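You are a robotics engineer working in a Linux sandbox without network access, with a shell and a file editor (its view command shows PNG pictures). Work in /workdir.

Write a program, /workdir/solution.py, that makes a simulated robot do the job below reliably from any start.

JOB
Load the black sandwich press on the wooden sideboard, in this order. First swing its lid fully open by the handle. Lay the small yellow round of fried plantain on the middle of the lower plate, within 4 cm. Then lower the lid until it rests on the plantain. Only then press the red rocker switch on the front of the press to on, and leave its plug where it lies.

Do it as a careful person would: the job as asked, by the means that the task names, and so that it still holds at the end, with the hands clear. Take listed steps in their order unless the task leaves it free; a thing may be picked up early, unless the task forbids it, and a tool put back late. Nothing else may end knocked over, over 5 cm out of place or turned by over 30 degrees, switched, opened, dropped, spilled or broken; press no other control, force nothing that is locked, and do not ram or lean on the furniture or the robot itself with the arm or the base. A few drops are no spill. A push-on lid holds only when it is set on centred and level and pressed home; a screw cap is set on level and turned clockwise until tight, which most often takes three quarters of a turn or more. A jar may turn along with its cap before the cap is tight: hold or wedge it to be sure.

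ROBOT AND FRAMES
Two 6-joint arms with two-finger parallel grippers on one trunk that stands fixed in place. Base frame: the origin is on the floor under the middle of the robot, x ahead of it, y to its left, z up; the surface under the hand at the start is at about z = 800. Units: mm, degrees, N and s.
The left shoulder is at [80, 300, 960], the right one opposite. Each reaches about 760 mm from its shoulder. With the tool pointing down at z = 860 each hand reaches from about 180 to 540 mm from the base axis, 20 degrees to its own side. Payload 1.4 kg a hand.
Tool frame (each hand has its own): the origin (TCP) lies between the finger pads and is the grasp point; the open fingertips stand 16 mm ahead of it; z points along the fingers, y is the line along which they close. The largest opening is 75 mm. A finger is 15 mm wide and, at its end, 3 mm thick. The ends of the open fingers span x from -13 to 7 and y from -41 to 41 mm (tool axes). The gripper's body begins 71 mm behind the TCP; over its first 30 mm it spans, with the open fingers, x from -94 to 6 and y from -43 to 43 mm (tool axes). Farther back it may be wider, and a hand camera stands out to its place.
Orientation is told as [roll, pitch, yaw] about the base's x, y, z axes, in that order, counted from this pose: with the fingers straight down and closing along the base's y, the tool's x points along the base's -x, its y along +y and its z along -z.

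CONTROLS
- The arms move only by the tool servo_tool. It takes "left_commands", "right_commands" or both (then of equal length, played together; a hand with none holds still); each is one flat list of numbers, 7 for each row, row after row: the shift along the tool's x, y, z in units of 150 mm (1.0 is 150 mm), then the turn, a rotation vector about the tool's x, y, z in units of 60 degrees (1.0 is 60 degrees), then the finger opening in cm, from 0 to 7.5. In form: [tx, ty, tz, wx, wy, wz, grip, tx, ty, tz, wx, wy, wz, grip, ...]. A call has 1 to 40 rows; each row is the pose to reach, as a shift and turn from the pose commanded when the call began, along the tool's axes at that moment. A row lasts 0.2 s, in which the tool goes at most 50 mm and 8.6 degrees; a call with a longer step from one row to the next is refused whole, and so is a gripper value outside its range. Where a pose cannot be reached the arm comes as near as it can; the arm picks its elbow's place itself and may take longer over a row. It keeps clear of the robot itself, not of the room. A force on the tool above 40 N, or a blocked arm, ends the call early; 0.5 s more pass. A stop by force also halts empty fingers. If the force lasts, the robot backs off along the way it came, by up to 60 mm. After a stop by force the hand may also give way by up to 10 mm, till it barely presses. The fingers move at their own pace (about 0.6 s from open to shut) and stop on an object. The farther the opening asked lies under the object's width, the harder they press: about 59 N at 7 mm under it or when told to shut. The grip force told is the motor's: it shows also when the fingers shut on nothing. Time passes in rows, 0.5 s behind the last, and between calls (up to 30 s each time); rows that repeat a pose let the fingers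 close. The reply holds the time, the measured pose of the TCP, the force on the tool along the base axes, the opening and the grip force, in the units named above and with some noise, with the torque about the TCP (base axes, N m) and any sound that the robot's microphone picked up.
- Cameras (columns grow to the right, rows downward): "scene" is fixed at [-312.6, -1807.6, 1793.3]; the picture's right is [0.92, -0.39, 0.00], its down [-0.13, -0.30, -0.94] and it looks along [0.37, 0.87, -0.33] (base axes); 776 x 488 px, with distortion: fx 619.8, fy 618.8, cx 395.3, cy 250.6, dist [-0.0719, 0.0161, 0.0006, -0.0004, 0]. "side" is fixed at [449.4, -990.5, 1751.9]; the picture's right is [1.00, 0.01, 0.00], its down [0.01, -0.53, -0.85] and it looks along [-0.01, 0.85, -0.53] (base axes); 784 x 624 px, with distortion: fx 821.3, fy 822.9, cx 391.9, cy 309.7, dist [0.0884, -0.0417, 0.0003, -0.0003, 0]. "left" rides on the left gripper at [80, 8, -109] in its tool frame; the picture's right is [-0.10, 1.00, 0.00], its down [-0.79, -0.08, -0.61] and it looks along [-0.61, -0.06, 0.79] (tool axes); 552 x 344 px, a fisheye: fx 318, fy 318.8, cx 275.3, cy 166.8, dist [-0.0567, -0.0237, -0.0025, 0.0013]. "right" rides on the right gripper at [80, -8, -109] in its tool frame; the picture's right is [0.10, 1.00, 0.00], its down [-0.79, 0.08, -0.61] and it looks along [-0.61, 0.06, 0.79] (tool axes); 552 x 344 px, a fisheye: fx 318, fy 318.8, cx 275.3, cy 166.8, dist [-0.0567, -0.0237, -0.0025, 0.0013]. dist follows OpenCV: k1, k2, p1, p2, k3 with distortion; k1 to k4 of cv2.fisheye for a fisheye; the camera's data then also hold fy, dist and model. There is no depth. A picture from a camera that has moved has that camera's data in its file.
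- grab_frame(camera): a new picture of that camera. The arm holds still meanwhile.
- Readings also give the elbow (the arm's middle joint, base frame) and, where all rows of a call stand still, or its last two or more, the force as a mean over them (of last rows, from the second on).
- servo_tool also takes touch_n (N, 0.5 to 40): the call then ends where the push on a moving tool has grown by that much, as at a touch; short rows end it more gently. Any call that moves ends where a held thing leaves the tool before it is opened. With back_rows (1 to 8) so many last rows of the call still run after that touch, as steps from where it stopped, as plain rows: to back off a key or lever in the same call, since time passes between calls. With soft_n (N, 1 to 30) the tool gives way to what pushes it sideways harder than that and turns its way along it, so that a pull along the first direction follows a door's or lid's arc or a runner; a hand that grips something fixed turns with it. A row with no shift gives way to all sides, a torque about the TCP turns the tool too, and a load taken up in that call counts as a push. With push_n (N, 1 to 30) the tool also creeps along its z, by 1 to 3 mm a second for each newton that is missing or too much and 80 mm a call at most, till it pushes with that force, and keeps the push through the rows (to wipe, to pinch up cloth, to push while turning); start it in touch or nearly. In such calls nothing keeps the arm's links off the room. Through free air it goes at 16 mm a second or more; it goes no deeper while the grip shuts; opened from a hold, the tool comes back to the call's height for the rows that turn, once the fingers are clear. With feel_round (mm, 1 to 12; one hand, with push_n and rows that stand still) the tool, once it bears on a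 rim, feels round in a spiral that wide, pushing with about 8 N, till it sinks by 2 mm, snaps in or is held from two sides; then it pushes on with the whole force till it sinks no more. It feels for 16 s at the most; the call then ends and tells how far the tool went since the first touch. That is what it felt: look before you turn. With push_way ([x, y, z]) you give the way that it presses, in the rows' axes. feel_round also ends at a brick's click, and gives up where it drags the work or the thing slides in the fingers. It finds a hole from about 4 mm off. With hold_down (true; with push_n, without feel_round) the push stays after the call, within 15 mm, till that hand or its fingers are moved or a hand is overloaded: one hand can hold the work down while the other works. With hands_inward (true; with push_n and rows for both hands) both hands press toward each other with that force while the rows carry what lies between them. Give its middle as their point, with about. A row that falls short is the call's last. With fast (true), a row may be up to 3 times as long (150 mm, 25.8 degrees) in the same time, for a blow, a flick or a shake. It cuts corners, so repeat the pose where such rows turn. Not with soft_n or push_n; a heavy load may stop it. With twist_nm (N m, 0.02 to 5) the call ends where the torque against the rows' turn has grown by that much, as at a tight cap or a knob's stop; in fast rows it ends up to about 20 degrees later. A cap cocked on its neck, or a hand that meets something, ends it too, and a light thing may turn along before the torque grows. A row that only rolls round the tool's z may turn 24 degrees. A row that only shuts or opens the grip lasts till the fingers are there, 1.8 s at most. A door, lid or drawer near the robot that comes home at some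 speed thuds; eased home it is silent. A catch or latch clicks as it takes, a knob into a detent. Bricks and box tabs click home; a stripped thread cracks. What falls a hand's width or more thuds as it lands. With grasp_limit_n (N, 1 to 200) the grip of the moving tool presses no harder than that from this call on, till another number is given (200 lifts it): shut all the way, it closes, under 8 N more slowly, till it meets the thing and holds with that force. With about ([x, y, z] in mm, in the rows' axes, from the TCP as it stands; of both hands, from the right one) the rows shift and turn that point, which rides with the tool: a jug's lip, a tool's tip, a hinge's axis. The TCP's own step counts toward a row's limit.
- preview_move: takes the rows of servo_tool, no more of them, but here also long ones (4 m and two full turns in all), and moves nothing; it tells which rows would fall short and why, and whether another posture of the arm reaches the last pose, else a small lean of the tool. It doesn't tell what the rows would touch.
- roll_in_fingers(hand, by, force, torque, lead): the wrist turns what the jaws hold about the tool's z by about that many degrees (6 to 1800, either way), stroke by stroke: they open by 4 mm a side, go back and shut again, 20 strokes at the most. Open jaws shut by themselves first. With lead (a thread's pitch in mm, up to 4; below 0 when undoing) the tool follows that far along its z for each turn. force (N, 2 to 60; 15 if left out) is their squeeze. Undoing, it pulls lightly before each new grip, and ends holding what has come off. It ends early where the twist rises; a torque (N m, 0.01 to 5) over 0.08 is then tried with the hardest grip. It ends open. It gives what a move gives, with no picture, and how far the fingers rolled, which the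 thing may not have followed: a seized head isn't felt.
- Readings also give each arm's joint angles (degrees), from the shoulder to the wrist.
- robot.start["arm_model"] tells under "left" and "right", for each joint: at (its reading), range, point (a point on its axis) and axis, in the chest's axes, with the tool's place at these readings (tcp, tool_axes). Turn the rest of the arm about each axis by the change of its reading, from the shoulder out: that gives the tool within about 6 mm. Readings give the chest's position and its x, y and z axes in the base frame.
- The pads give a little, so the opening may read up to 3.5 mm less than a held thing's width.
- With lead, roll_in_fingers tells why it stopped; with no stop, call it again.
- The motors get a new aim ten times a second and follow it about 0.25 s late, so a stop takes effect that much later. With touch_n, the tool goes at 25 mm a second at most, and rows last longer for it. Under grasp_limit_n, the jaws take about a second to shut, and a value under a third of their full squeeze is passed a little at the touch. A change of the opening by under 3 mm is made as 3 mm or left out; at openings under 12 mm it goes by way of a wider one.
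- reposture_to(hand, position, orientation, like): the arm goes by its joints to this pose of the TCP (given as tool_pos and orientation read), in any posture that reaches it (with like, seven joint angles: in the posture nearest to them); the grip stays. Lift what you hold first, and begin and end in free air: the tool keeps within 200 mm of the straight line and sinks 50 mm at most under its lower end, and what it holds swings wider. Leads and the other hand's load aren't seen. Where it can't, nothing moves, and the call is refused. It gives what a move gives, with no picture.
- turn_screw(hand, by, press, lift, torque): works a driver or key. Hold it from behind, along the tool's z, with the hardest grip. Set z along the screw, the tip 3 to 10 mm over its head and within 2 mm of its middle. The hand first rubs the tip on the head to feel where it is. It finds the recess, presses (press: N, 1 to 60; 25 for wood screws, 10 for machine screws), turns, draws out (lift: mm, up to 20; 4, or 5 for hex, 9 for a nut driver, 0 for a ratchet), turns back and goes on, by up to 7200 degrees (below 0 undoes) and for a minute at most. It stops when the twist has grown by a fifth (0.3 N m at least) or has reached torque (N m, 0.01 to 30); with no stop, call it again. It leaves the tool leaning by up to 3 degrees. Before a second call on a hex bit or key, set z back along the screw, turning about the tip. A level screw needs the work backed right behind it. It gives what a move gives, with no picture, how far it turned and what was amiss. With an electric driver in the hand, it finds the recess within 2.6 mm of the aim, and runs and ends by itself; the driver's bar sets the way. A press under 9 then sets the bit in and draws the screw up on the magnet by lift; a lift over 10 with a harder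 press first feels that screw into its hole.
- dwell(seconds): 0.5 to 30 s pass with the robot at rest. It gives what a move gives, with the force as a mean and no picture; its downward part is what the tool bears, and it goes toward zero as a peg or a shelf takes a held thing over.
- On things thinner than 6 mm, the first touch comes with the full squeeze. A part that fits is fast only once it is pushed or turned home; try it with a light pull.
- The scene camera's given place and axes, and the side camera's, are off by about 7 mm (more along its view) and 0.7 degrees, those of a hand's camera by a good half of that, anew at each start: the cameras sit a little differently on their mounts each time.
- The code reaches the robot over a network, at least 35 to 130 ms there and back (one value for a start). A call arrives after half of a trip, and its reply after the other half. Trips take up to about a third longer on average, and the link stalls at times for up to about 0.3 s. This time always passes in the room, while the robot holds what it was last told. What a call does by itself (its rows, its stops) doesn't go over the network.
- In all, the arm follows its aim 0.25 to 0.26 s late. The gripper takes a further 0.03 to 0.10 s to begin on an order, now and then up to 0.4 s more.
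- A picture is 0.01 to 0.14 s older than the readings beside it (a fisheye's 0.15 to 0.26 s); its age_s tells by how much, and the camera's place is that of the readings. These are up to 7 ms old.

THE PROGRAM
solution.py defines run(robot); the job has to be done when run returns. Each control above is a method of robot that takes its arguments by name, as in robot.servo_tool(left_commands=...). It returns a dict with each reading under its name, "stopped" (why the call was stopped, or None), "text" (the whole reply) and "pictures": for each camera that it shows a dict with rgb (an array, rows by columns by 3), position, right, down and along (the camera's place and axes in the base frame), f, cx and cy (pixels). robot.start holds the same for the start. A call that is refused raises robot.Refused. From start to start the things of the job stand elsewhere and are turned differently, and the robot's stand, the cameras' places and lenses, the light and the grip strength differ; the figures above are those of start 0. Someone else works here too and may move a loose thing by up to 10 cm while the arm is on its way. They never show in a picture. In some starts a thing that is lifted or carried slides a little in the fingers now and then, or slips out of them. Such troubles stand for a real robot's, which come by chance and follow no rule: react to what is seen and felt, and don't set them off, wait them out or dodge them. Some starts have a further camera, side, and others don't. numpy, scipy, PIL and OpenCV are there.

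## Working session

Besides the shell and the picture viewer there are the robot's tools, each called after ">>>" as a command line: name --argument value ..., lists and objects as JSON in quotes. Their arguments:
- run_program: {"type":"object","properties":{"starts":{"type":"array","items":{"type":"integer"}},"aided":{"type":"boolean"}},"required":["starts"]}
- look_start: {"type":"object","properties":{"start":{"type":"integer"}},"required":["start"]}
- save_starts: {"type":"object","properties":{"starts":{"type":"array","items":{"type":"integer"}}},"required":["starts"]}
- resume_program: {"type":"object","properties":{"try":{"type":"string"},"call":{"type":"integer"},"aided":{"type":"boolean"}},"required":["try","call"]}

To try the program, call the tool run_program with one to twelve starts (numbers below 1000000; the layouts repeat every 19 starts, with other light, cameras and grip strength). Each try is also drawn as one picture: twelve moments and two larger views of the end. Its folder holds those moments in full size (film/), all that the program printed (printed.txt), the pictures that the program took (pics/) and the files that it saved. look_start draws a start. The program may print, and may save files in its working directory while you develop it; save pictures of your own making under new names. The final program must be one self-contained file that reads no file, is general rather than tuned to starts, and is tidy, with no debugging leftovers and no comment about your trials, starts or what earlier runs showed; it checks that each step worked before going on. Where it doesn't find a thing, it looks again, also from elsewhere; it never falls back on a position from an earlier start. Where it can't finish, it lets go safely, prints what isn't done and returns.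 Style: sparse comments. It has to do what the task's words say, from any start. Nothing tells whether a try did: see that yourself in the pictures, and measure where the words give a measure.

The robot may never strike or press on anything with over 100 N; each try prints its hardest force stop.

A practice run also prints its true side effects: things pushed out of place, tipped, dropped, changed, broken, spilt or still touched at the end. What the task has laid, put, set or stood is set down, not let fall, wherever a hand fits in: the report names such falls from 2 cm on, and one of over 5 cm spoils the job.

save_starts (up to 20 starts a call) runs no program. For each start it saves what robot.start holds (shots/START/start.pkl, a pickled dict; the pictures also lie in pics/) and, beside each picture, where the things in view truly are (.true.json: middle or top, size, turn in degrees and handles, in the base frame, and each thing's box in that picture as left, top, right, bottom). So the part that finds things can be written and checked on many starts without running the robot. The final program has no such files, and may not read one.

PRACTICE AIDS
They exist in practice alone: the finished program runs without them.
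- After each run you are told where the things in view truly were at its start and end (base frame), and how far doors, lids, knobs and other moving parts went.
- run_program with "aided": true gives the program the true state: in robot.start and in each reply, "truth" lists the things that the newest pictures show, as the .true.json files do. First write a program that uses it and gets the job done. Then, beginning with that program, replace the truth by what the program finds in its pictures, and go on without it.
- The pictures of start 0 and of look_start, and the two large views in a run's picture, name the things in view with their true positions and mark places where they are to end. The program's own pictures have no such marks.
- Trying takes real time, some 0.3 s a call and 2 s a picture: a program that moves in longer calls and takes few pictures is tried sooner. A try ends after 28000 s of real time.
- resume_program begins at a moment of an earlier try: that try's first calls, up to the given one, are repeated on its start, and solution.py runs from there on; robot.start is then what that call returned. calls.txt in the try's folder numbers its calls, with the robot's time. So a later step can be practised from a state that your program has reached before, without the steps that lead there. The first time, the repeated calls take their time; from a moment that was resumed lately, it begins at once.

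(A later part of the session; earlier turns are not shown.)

```bash
cd /workdir && ls && cat lib1.py && cat e5.py
```

```text
cam.py
col.py
e1.py
e2.py
e3.py
e4.py
e5.py
gs.py
kin.py
lib0.py
lib1.py
log.pkl
mock.py
mont.py
pics
rect.py
runs
shots
solution.py
start0
truth.py
vl.py
vp.py
import numpy as np, cv2, pickle
from scipy.spatial.transform import Rotation as Rot
np.set_printoptions(precision=1,suppress=True,linewidth=170)
DOWN=np.diag([-1.,1,-1])
def expm(w): return Rot.from_rotvec(w,degrees=True).as_matrix()
def logm(R): return Rot.from_matrix(R).as_rotvec(degrees=True)
def rx(a): return expm([a,0,0])
def ry(a): return expm([0,a,0])
def rz(a): return expm([0,0,a])
def aim(head,dip,roll=0): return rz(head)@ry(dip-90)@DOWN@rz(roll)
class Short(Exception): pass
class Arm:
    def __init__(s,robot,side,st=None):
        st=st or robot.start
        s.robot=robot; s.side=side; s.reply=st
        m=(st.get('arm_model') or MODEL)[side]; I=s.idx=[i for i,a in enumerate(m['axis']) if any(a)]
        o=np.array([0,0,960.])
        s.at=np.array(m['at'])[I]; s.rng=np.array(m['range'])[I]; s.pt=np.array(m['point'])[I]+o
        s.ax=np.array(m['axis'])[I]; s.ax/=np.linalg.norm(s.ax,axis=1)[:,None]
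        s.tcp=np.array(m['tcp'])+o; s.R0=Rot.from_matrix(np.array(m['tool_axes']).T).as_matrix()
        s.grip=75; s.sync()
    def sync(s):
        s.p,s.R=s.measured(); s.q=s.ik(s.p,s.R,np.array(s.reply[s.side+'_joint angles'])[s.idx])[0]
    def get(s,k): return np.array(s.reply[s.side+'_'+k])
    def measured(s): return s.get('tool_pos'),Rot.from_euler('xyz',s.get('orientation'),degrees=True).as_matrix()@DOWN
    def chain(s,q):
        R=np.eye(3); t=np.zeros(3); P=[];A=[]
        for pt,ax,Q in zip(s.pt,s.ax,expm(s.ax*(np.asarray(q)-s.at)[:,None])):
            P.append(R@pt+t); A.append(R@ax); t=t+R@(pt-Q@pt); R=R@Q
        return R@s.tcp+t,R@s.R0,np.array(P),np.array(A)
    def ik(s,p,R,q0=None):
        q=np.array(s.q if q0 is None else q0,float)
        for _ in range(40):
            pp,RR,P,A=s.chain(q)
            e=np.r_[p-pp,3.5*logm(R@RR.T)]
            if np.linalg.norm(e)<0.05: break
            J=np.vstack([np.cross(A,pp-P).T,200*A.T])
            dq=np.degrees(np.linalg.solve(J.T@J+25*np.eye(6),J.T@e)); dq*=min(1,20/max(abs(dq).max(),1e-9))
            q=np.clip(q+dq,s.rng[:,0],s.rng[:,1])
        return q,np.minimum(q-s.rng[:,0],s.rng[:,1]-q).min() if np.linalg.norm(e)<0.5 else -np.linalg.norm(e)
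    def play(s,poses,grip=None,tag='',**kw):
        if grip is not None: s.grip=grip
        q=s.q
        for p,R in poses:
            q,m=s.ik(p,R,q)
            if m<1: raise Short(f'{tag} {p} {q} {m}')
        for k in range(0,len(poses),40):
            part=poses[k:k+40]; rows=[]
            for p,R in part: rows+=[*(s.R.T@(p-s.p)/150),*(logm(s.R.T@R)/60),s.grip/10]
            s.reply=s.robot.servo_tool(**{s.side+'_commands':[float(v) for v in rows]},**kw)
            note=[l for l in s.reply['text'].split('\n') if not l.startswith(('t:','left_','right_','chest','left joints','right joints'))]
            if note: print('  NOTE',' | '.join(note)[:300], [k for k in s.reply if 'sound' in k or 'hear' in k])
            if s.reply['stopped']:
                s.sync(); break
            s.p,s.R=part[-1]; s.q=q
        s.show(tag); return s.reply['stopped']
    def show(s,tag=''):
        p,R=s.measured()
        print(tag,s.side[0],'t',s.reply['t'],'p',p,'dp',p-s.p,'dR',logm(R@s.R.T),'F',s.get('contact_force'),'op',s.get('opening'),s.get('gripper_force'),'q',np.round(s.get('joint angles')).astype(int)[s.idx])
    def line(s,p,R=None,mm=20,deg=5,hold=0,**kw):
        R=s.R if R is None else R; p=np.array(p,float); w=logm(R@s.R.T)
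        n=int(max(1,np.ceil(np.linalg.norm(p-s.p)/mm),np.ceil(np.linalg.norm(w)/deg)))
        return s.play([(s.p+(p-s.p)*i/n,expm(w*i/n)@s.R) for i in range(1,n+1)]+[(p,R)]*hold,**kw)
    def swing(s,p,R,mm=30,deg=6,**kw):
        q,m=s.ik(np.array(p,float),R)
        if m<1: raise Short(f'swing {p} {q} {m}')
        n=1
        while True:
            P=[s.chain(s.q+(q-s.q)*i/n)[:2] for i in range(n+1)]
            if all(np.linalg.norm(a[0]-b[0])<mm and np.linalg.norm(logm(a[1]@b[1].T))<deg for a,b in zip(P,P[1:])): break
            n+=max(1,n//4)
        return s.play(P[1:],**kw)
LOG=[]
def snap(robot,cam,name,arm=None):
    r=robot.grab_frame(camera=cam); d=dict(name=name,cam=cam,pic=r['pictures'][cam],truth=r.get('truth'))
    if arm: d.update(tool=arm.measured(),opening=float(arm.get('opening')),q=arm.get('joint angles'))
    LOG.append(d); pickle.dump(LOG,open('log.pkl','wb')); return r
def thing(r,name):
    t=r['truth']; t=t['things'] if isinstance(t,dict) else t
    return next((x for x in t if x['name']==name),None)
def bar_grasp(beta,phi):
    b=np.radians(beta); z=np.array([np.cos(b),0,-np.sin(b)]); x=np.array([-np.sin(b),0,-np.cos(b)])
    return rx(phi)@np.c_[x,np.cross(z,x),z]

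MODEL={'left': {'at': [-0.32, 7.96, 0.0, 118.32, 53.8, 89.51, -0.42], 'range': [[-148.0, 173.0], [-88.0, 118.0], [0.0, 0.0], [2.0, 175.0], [-88.0, 88.0], [2.0, 178.0], [-118.0, 118.0]], 'point': [[60.0, 300.0, -40.9], [80.0, 300.1, 0.0], [80.0, 300.1, 0.0], [116.5, 300.3, 261.5], [349.6, 301.6, 164.9], [389.0, 301.8, 90.8], [349.4, 301.3, 55.6]], 'axis': [[0.0, 0.0, -1.0], [-0.0055, 1.0, 0.0], [0.0, 0.0, 0.0], [-0.0055, 1.0, 0.0], [-0.0055, 1.0, 0.0], [1.0, 0.0055, -0.0013], [0.0013, 0.0085, 1.0]], 'slides': [False, False, False, False, False, False, False], 'tcp': [305.2, 300.3, -75.4], 'tool_axes': [[-1.0, 0.0018, 0.0013], [0.0018, 1.0, -0.0085], [-0.0013, -0.0085, -1.0]]}, 'right': {'at': [0.24, 26.69, 0.0, 93.39, 59.87, 90.42, -0.24], 'range': [[-148.0, 173.0], [-88.0, 118.0], [0.0, 0.0], [2.0, 175.0], [-88.0, 88.0], [2.0, 178.0], [-118.0, 118.0]], 'point': [[60.0, -300.0, -40.9], [80.0, -299.9, 0.0], [80.0, -299.9, 0.0], [198.6, -299.4, 235.9], [440.7, -298.4, 165.0], [480.2, -298.2, 91.0], [440.8, -298.7, 55.7]], 'axis': [[0.0, 0.0, 1.0], [-0.0042, 1.0, 0.0], [0.0, 0.0, 0.0], [-0.0042, 1.0, 0.0], [-0.0042, 1.0, 0.0], [-1.0, -0.0042, -0.0009], [0.001, -0.0073, -1.0]], 'slides': [False, False, False, False, False, False, False], 'tcp': [396.9, -300.0, -75.3], 'tool_axes': [[-1.0, -0.0083, -0.0009], [-0.0083, 0.9999, -0.0073], [0.001, -0.0073, -1.0]]}}
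def settle(A,p,R,tol=1.5,n=3,tag='',**kw):
    for i in range(n):
        pm,Rm=A.measured(); e=p-pm; w=logm(R@Rm.T)
        if np.linalg.norm(e)<tol: break
        A.line(A.p+e,expm(w)@A.R,mm=6,hold=1,tag=tag+'-fix',**kw)
def run(robot):
    L=Arm(robot,'left'); A=Arm(robot,'right')
    t=thing(robot.start,'sandwich press plate'); o=np.array(t['pivot']); Rp=rz(-10)
    W=lambda *p:o+Rp@p
    A.line(A.p+[0,0,100],aim(0,80),tag='up')
    A.swing([400,-320,1030],aim(58,54),tag='v1'); r=snap(robot,'right','r1',A)
    L.line([L.p[0]-15,L.p[1],1000],aim(0,82),tag='up')
    L.swing([320,180,1080],aim(-22,60),tag='v1'); snap(robot,'left','l1',L)
    L.swing(W(-150,-260,140),aim(-12,70),tag='v2'); snap(robot,'left','l2',L)
    G=bar_grasp(28,38); n=rx(38)@[0,0,1]; g=np.array([-35,-301,14])-8*n
    def at(a,back=0,up=0):
        Rl=Rp@rx(-a); return o+Rl@(g+up*n-back*G[:,2]),Rl@G
    L.swing(*at(0,70,60),tag='pre0',grip=65)
    L.line(*at(0,60,0),tag='pre1',hold=1); snap(robot,'left','l3',L)
    L.line(*at(0,0,0),mm=8,tag='in',hold=1); settle(L,*at(0),n=2); snap(robot,'left','l4',L)
    L.play([(L.p,L.R)],grip=0,grasp_limit_n=30,tag='shut')
    L.play([at(a) for a in np.arange(2,103,2)]+[at(102)]*2,tag='open')
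    L.play([(L.p,L.R)],grip=40,tag='loose'); snap(robot,'left','l5',L)
    r=snap(robot,'right','r2',A); print('  lid',thing(r,'sandwich press plate')['now'])
    c=np.array(thing(r,'fried plantain round')['centre']); h=np.degrees(np.arctan2(c[1]+300,c[0]-60)); pad=np.array([-1,0,8])
    R=aim(h,75); A.swing(c+[0,0,90]-R@pad,R,tag='over'); r=snap(robot,'right','p1',A)
    R=aim(h,50); c=np.array(thing(r,'fried plantain round')['centre'])
    p=c+[0,0,4]-R@pad
    A.swing(p+[0,0,25]-35*R[:,2],R,tag='pre'); r=snap(robot,'right','p2',A)
    c=np.array(thing(r,'fried plantain round')['centre']);p=c+[0,0,4]-R@pad
    A.line(p,R,mm=8,hold=1,tag='down'); settle(A,p,R); snap(robot,'right','p3',A)
    A.play([(A.p,A.R)],grip=0,grasp_limit_n=4,tag='shut'); snap(robot,'right','p4',A)
    A.line(p+[0,0,150],mm=15,tag='lift'); r=snap(robot,'right','p5',A); print(thing(r,'fried plantain round'))
    c=W(0,-134,-13+11); h=np.degrees(np.arctan2(c[1]+300,c[0]-60))
    R=aim(h,55); A.swing(W(-70,-300,100),R,tag='look'); snap(robot,'right','q1',A)
    for d in(50,45,40,35):
        R=aim(h,d); q,m=A.ik(c+[0,0,40]-R@pad,R)
        if m>25: break
    p=c+[0,0,4]-R@pad
    A.swing(p+[0,0,45],R,tag='above'); snap(robot,'right','q2',A)
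    A.line(p,mm=6,hold=1,tag='set'); r=snap(robot,'right','q3',A); print(thing(r,'fried plantain round'))
    A.play([(A.p,A.R)]*2,grip=60,tag='rel')
    A.line(p+[0,0,60]-40*R[:,2],tag='off')
    A.swing(W(-70,-300,100),aim(h,60),grip=75,tag='look'); r=snap(robot,'right','q4',A); print(thing(r,'fried plantain round'))
    A.swing(W(20,-480,110),aim(70,52),tag='away'); snap(robot,'right','q5',A)
    L.play([(L.p,L.R)],grip=0,grasp_limit_n=30,tag='shut')
    L.play([at(a) for a in np.arange(100,15,-2)],tag='close')
    for a in(9,3):
        L.line(*at(a),mm=4,hold=2,tag=f'c{a}'); r=snap(robot,'right','c',A); print('  lid',thing(r,'sandwich press plate')['now'])
    L.line(*L.measured(),tag='relax')
    L.play([(L.p,L.R)]*2,grip=65,tag='rel'); r=snap(robot,'right','c',A); print('  lid',thing(r,'sandwich press plate')['now'])
    L.line(*at(6,70,15),tag='out');L.line(*at(6,70,70),tag='out'); L.swing([290,200,1040],aim(-22,80),tag='home'); snap(robot,'left','l6',L)
    R=aim(72 if o[0]<570 else 60,25,90); tip=np.array([0,0,16]); s=W(110,-258,-50)
    A.swing(s-R@tip-Rp[:,1]*110+[0,0,50],R,grip=0,grasp_limit_n=200,tag='sw0'); snap(robot,'right','s0',A)
    p=s-R@tip-Rp[:,1]*25+[0,0,2]
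    A.line(p-Rp[:,1]*50,tag='sw1'); snap(robot,'right','s1',A)
    A.line(p,mm=8,hold=1,tag='sw2'); settle(A,p,R); snap(robot,'right','s2',A); snap(robot,'scene','s2')
    A.line(A.p+Rp[:,1]*12,mm=4,hold=1,tag='sw3'); snap(robot,'right','s3',A)
    A.line(p-Rp[:,1]*80+[0,0,30]); snap(robot,'right','s5',A)
    print('\n'*1500)
```

```bash
cd /workdir && cat runs/009_start7/printed.txt | head -120; cat e4.py; cat cam.py vl.py
```

```text
up r t 1.6 p [ 398.6 -299.7  979.8] dp [ 0.1  0.3 -4.9] dR [-0.2  1.1 -0. ] F [ 1.5 -0.6 -1.5] op 75.0 0.0 q [ 0 16 86 70 90  0]
v1 r t 4.6 p [ 401.3 -320.5 1026.2] dp [ 1.3 -0.5 -3.8] dR [-0.3  0.8 -0.3] F [ 2.6  0.1 -0.1] op 75.0 0.0 q [-13   7  88  72  57 -67]
up l t 6.4 p [291.1 300.2 997.9] dp [-0.7  0.  -2.1] dR [ 0.   0.9 -0.2] F [ 3.8 -1.7 -0.2] op 75.0 0.1 q [  0  -6 105  74  90   0]
v1 l t 8.2 p [ 319.3  180.8 1075.4] dp [-0.7  0.8 -4.6] dR [ 0.5  1.1 -0.3] F [ 2.5 -0.4  2.6] op 75.0 0.1 q [ 25 -10  94  68  92   2]
v2 l t 10.7 p [ 404.5   21.6 1012.8] dp [0.4 0.6 1.8] dR [-0.4 -0.3 -0.4] F [ 1.2 -1.3  1. ] op 75.0 0.1 q [40 33 54 74 99 26]
pre0 l t 13.8 p [439.7 -79.9 958.2] dp [-0.6  0.2  6.3] dR [-0.8  0.  -0.3] F [-0.5 -0.7  2.8] op 64.9 0.1 q [ 60  41  75  21 149   2]
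pre1 l t 15.3 p [454.6 -43.2 898.3] dp [-1.3 -0.8 -2.6] dR [ 0.3 -0.1  0.2] F [ 2.4 -3.4  0. ] op 64.9 0.0 q [ 57  41  91   2 148  -3]
in l t 17.8 p [508.1 -32.5 882.8] dp [-3.   2.   4.1] dR [ 0.2 -0.1  0.2] F [-3.2  4.6  1.1] op 64.9 0.1 q [ 51  47  85  -5 143 -10]
-fix l t 18.7 p [512.1 -36.4 879.8] dp [-2.   0.1  5.2] dR [-0.2 -0.2  0.2] F [-4.   5.7 -1.7] op 64.9 0.1 q [ 51  48  84  -5 143 -10]
-fix l t 19.7 p [512.5 -36.7 879.8] dp [-0.7 -2.1  6.3] dR [-0.5 -0.3  0.2] F [-0.5 -1.3  1.3] op 64.9 0.1 q [ 51  48  84  -5 142 -10]
shut l t 22.1 p [513.7 -34.3 879.6] dp [0.5 0.3 6.1] dR [-0.3 -0.7  0.5] F [ 0.4 -2.1  1. ] op 21.6 30.0 q [ 50  48  84  -6 143 -10]
open l t 33.9 p [ 568.2  319.  1166.3] dp [-6.3 -6.1  7.3] dR [ 0.9 -0.7 -0.9] F [-4.8 -2.6  0.4] op 21.8 30.3 q [-20  20  76  15  36  49]
loose l t 35.3 p [ 567.5  318.1 1167.3] dp [-7.  -7.   8.3] dR [ 0.9 -0.9 -1.1] F [-0.2 -0.2 -1.9] op 39.8 0.1 q [-20  20  76  15  36  49]
  lid 100.0
over r t 38.0 p [ 475.8 -204.6  910.7] dp [-2.2 -0.9  2.2] dR [0.1 0.1 0.2] F [-6.1 -1.9 -1.6] op 75.0 0.2 q [13 31 80 54 90  0]
pre r t 39.6 p [ 454.3 -208.8  869.8] dp [ 1.   0.6 -2.5] dR [ 0.   0.6 -0. ] F [ 6.8  1.9 -0.5] op 75.0 0.0 q [ 13  12 124   4  90   0]
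down r t 42.0 p [ 469.5 -205.6  825.1] dp [-5.7 -1.3  4.6] dR [0.1 0.4 0.1] F [-6.3 -1.8  5.1] op 75.0 0.0 q [ 13  21 125  -5  90   0]
-fix r t 43.2 p [ 470.1 -204.9  824.3] dp [-10.9  -1.8   8.4] dR [-0.1  1.7  0.4] F [-10.   -3.7  11.1] op 74.8 0.2 q [ 13  21 124  -4  90   0]
-fix r t 44.4 p [ 470.2 -204.5  823.8] dp [-15.9  -2.   11.7] dR [-0.3  3.   0.8] F [-12.   -4.9  17.9] op 74.6 0.0 q [ 13  21 124  -4  90   0]
-fix r t 45.5 p [ 470.6 -204.6  823.1] dp [-20.6  -2.3  14.4] dR [-0.2  4.4  1.3] F [-15.4  -5.   21.1] op 74.6 0.0 q [ 13  22 124  -4  89   0]
shut r t 51.2 p [ 470.5 -200.5  822.5] dp [-20.7   1.8  13.8] dR [0.7 4.3 1.8] F [-14.9  -5.4  21.3] op 63.1 4.5 q [ 13  22 124  -5  88   0]
lift r t 54.4 p [ 475.2 -206.1  964.9] dp [-0.  -1.8 -5.6] dR [-0.1  0.8  0.1] F [-3.3 -1.5 -2.8] op 25.2 0.1 q [ 13   6 109  23  91   0]
{'name': 'fried plantain round', 'centre': [481.0, -203.0, 811.0], 'size': [32.0, 32.0, 22.0], 'yaw': -162.0, 'tilt': 0, 'foot_top_z': [800.0, 822.0]}
look r t 56.3 p [477.1 -34.6 974.6] dp [ 1.2 -2.3  3.6] dR [ 0.3 -0.5 -0.6] F [-8.2 -5.9 -4.2] op 0.0 24.0 q [32 27 77 41 86 -6]
above r t 58.3 p [568.5 111.9 927.7] dp [ 0.  -2.8  5.3] dR [ 0.1 -0.3  0.3] F [-12.   -9.1  -1.4] op 0.0 24.0 q [39 59 41 30 90  0]
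set r t 60.8 p [572.1 116.  888.3] dp [ 3.6  1.2 10.9] dR [ 0.8 -1.   0.4] F [2.9 3.6 2.3] op 0.0 23.8 q [39 60 48 20 90  0]
{'name': 'fried plantain round', 'centre': [481.0, -203.0, 811.0], 'size': [32.0, 32.0, 22.0], 'yaw': -162.0, 'tilt': 0, 'foot_top_z': [800.0, 822.0]}
rel r t 62.2 p [572.7 116.4 889.1] dp [ 4.2  1.6 11.7] dR [ 1.1 -1.2  0.2] F [-2.4 -2.3  0.9] op 59.3 0.2 q [39 60 48 20 90  0]
off r t 63.8 p [546.6  94.5 952.9] dp [  1.9  -0.9 -10.2] dR [-0.4  0.7  0.1] F [ 4.2  2.9 -0.6] op 59.3 0.1 q [39 50 51 30 90  0]
look r t 65.6 p [478.8 -30.7 966.9] dp [ 2.8  1.6 -4.1] dR [-0.3 -0.2 -0.1] F [8.2 5.8 2.5] op 75.0 0.1 q [32 33 67 50 87 -6]
{'name': 'fried plantain round', 'centre': [481.0, -203.0, 811.0], 'size': [32.0, 32.0, 22.0], 'yaw': -162.0, 'tilt': 0, 'foot_top_z': [800.0, 822.0]}
away r t 67.8 p [ 532.8 -224.4  982.7] dp [-0.5  0.8  1.7] dR [-0.5 -0.3 -0.5] F [-7.3  1.2 -3.4] op 75.0 0.1 q [  2  37  58  69  56 -63]
shut l t 69.5 p [ 567.8  318.  1169.1] dp [-6.7 -7.1 10.1] dR [ 0.9 -1.4 -1.3] F [3.9 1.5 1.9] op 21.8 28.6 q [-20  20  76  14  35  49]
close l t 79.2 p [513.8 -27.1 954.9] dp [ 0.3 -6.  -5.1] dR [-2.   0.4 -0.8] F [ 0.2  1.7 -4. ] op 21.8 29.1 q [ 47  34  86   6 130   2]
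c9 l t 82.2 p [511.9 -35.  918.5] dp [-0.1 -5.3 -6.4] dR [-2.1  0.6 -1. ] F [ 0.6  1.3 -1.7] op 21.8 28.4 q [ 49  40  86   1 135  -2]
  lid 6.8
c3 l t 84.8 p [511.3 -38.  886.5] dp [ 0.  -4.3 -7.7] dR [-2.3  0.8 -1.1] F [-0.3  2.3 -1.5] op 21.8 28.9 q [ 50  45  86  -4 139  -6]
  lid 0.7
relax l t 85.7 p [511.9 -37.9 884.8] dp [ 0.6  0.1 -1.7] dR [-0.1  0.1 -0. ] F [ 0.6  0.8 -0.5] op 21.8 28.8 q [ 50  46  86  -4 138  -6]
rel l t 87.0 p [512.1 -37.7 884.4] dp [ 0.8  0.3 -2.1] dR [-0.1  0.1  0.1] F [ 0.8 -1.8 -0.6] op 65.5 0.0 q [ 50  46  86  -4 138  -6]
  lid -0.0
out l t 88.7 p [447.1 -48.1 946.5] dp [ 0.8 -1.7 -3.7] dR [ 0.   0.5 -0.6] F [ 1.6 -1.2 -0.7] op 65.5 0.0 q [ 57  34  88  11 144   2]
out l t 89.8 p [440.1 -72.6 998.2] dp [-1.1  2.5  1.4] dR [-0.2  0.1 -0.4] F [-3.9 10.3 -2.4] op 65.5 0.0 q [ 59  36  73  26 146   5]
home l t 92.8 p [ 290.2  199.5 1039. ] dp [ 0.2 -0.5 -1. ] dR [ 0.2 -0.2  0.2] F [-0.8 -0.7 -0.8] op 65.5 0.1 q [24 -3 93 80 91  2]
sw0 r t 97.1 p [ 635.3 -142.2  885.8] dp [1.1 0.9 8. ] dR [-0.4 -0.9 -0.2] F [2.  0.3 2.1] op 0.0 38.3 q [ 1 59 66  7 39 54]
sw1 r t 98.3 p [ 637.6 -109.3  835.6] dp [-2.7 -0.7  5.8] dR [ 0.1 -0.   0.2] F [-7.9 -0.9  1.9] op 0.0 38.5 q [ 4 66 65 -1 41 58]
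sw2 r t 100.6 p [649.7 -60.2 836.9] dp [ 0.8 -0.8  7.1] dR [ 0.3 -1.   0.1] F [-7.5 -1.6  1.9] op 0.0 38.8 q [ 9 70 58 -2 45 62]
-fix r t 101.8 p [650.4 -58.9 830.6] dp [ 2.2 -0.4  8. ] dR [ 0.3 -0.9  0. ] F [1.7 0.6 0.8] op 0.0 38.4 q [ 9 71 57 -1 45 63]
-fix r t 102.7 p [648.2 -59.3 826.5] dp [ 1.5 -0.3  4.7] dR [ 0.3 -0.3 -0.1] F [ 2.9  0.  -0.1] op 0.0 38.6 q [ 9 71 57 -1 45 63]
-fix r t 103.7 p [648.  -59.9 825.8] dp [ 0.6 -0.9  0.8] dR [ 0.2  0.1 -0.1] F [-2.5 -0.8  1.7] op 0.0 38.6 q [ 9 71 57 -1 45 62]
sw3 r t 105.4 p [650.9 -48.7 833.5] dp [ 1.4 -1.5  8.5] dR [ 0.4 -0.9  0.2] F [-7.8 -0.8  3.1] op 0.0 38.7 q [10 71 56 -1 46 63]
 r t 107.2 p [ 635.7 -137.9  851.9] dp [ 0.7  0.2 -7.9] dR [-0.1  0.6 -0.5] F [12.6  0.  -4. ] op 0.0 38.6 q [ 1 63 65  5 40 55]




































































def run(robot):
    A=Arm(robot,'right'); A.grip=0; Rp=rz(-10); v=Rp[:,1]
    p0=A.p.copy(); R=aim(76,25,90)
    tip=lambda:A.measured()[0]+A.measured()[1]@[0,0,16]
    goal=np.array([604,-34,831.5])+aim(68,25,90)@[0,0,16]
    A.line(goal-v*45+[0,0,12]-R@[0,0,16],R,hold=0,tag='back')
    A.line(goal-v*20-R@[0,0,16]+[0,0,2],mm=4,hold=1,tag='a')
    for d in (14,9,5,2,-1,-3):
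        e=goal-v*d-tip(); e-=0.4*(e-v*(e@v)); A.line(A.p+e,mm=3,hold=1,tag='b'); print('   tip',(tip()-goal)@Rp)
    snap(robot,'right','s',A)
    K=np.array([80,80,80,10,10,10.])*1000
    q0=A.q.copy(); _,_,P,X=A.chain(q0); J=np.cross(X,A.p+16*A.R[:,2]-P)
    way=Rp@rx(-18)@[0,1,0]
    for F in (2,4,6,8,10,12,14):
        q=q0+np.degrees(J@(way*F)/K); A.line(*A.chain(q)[:2],mm=3,deg=1.5,hold=1,tag=f'F{F}')
        r=snap(robot,'right','s',A); t=thing(r,'sandwich press switch'); print('   ',t['now'],t['pivot'],'tip',(tip()-goal)@Rp)
        if t['now']>5: break
    A.line(*A.chain(q0)[:2],mm=8); A.line(p0,R,mm=8); snap(robot,'right','s',A)
    print('.'*1400)
import numpy as np,cv2
def camR(p): 
    R=np.array([p['right'],p['down'],p['along']],float); u,_,v=np.linalg.svd(R); return u@v
def distort(p,X):
    d=np.asarray(p['dist'],float)
    if p['model']=='fisheye':
        r=np.hypot(X[...,0],X[...,1])+1e-9; t=np.arctan2(r,X[...,2]); t2=t*t
        k=t*(1+t2*(d[0]+t2*(d[1]+t2*(d[2]+t2*d[3]))))/r
        x,y=X[...,0]*k,X[...,1]*k
    else:
        a,b=X[...,0]/X[...,2],X[...,1]/X[...,2]; r=a*a+b*b; k=1+r*(d[0]+r*(d[1]+r*d[4]))
        x=a*k+2*d[2]*a*b+d[3]*(r+2*a*a); y=b*k+d[2]*(r+2*b*b)+2*d[3]*a*b
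    return np.stack([x*p['f']+p['cx'],y*p['fy']+p['cy']],-1)
def proj(p,P): return distort(p,(np.asarray(P,float)-p['position'])@camR(p).T)
import sys,cv2,numpy as np,pickle
def grid(ims,cols,w,out='/tmp/a.png',asp=344/552):
    h=int(w*asp); t=[]
    for im in ims:
        s=min(w/im.shape[1],h/im.shape[0]); r=cv2.resize(im,None,fx=s,fy=s,interpolation=cv2.INTER_AREA if s<1 else cv2.INTER_CUBIC)
        c=np.zeros((h,w,3),np.uint8); r=r[:h,:w]; c[:r.shape[0],:r.shape[1]]=r; t.append(c)
    while len(t)%cols: t.append(np.zeros_like(t[0]))
    cv2.imwrite(out,np.vstack([np.hstack(t[i:i+cols]) for i in range(0,len(t),cols)])[:,:,::-1])
def bright(im,txt='',g=0.65):
    im=(255*(im/255.)**g).astype(np.uint8).copy(); cv2.putText(im,txt,(5,20),0,0.6,(255,255,0),2); return im
if __name__=='__main__':
    L=pickle.load(open(sys.argv[1]+'/log.pkl','rb'))
    grid([bright(d['pic']['rgb'],f"{i} {d['name']}") for i,d in enumerate(L) if not sys.argv[4:] or d['name'] in sys.argv[4:] or str(i) in sys.argv[4:]],int(sys.argv[2]),int(sys.argv[3]))
```

```bash
cd /workdir && python3 vl.py runs/009_start7 4 480 r1 l1 l2 l3 l4 l5 r2 p1 p2 p3 p4 p5 q1 q2 q4 q5 && cp /tmp/a.png /tmp/a1.png && python3 vl.py runs/009_start15 4 480 r1 l1 l2 l3 l4 p1 p2 p3 p4 p5 q1 q2 q3 q4 q5 c l6 s0 s1 s2 s3 && cp /tmp/a.png /tmp/a2.png
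```

```text
(no output)
```

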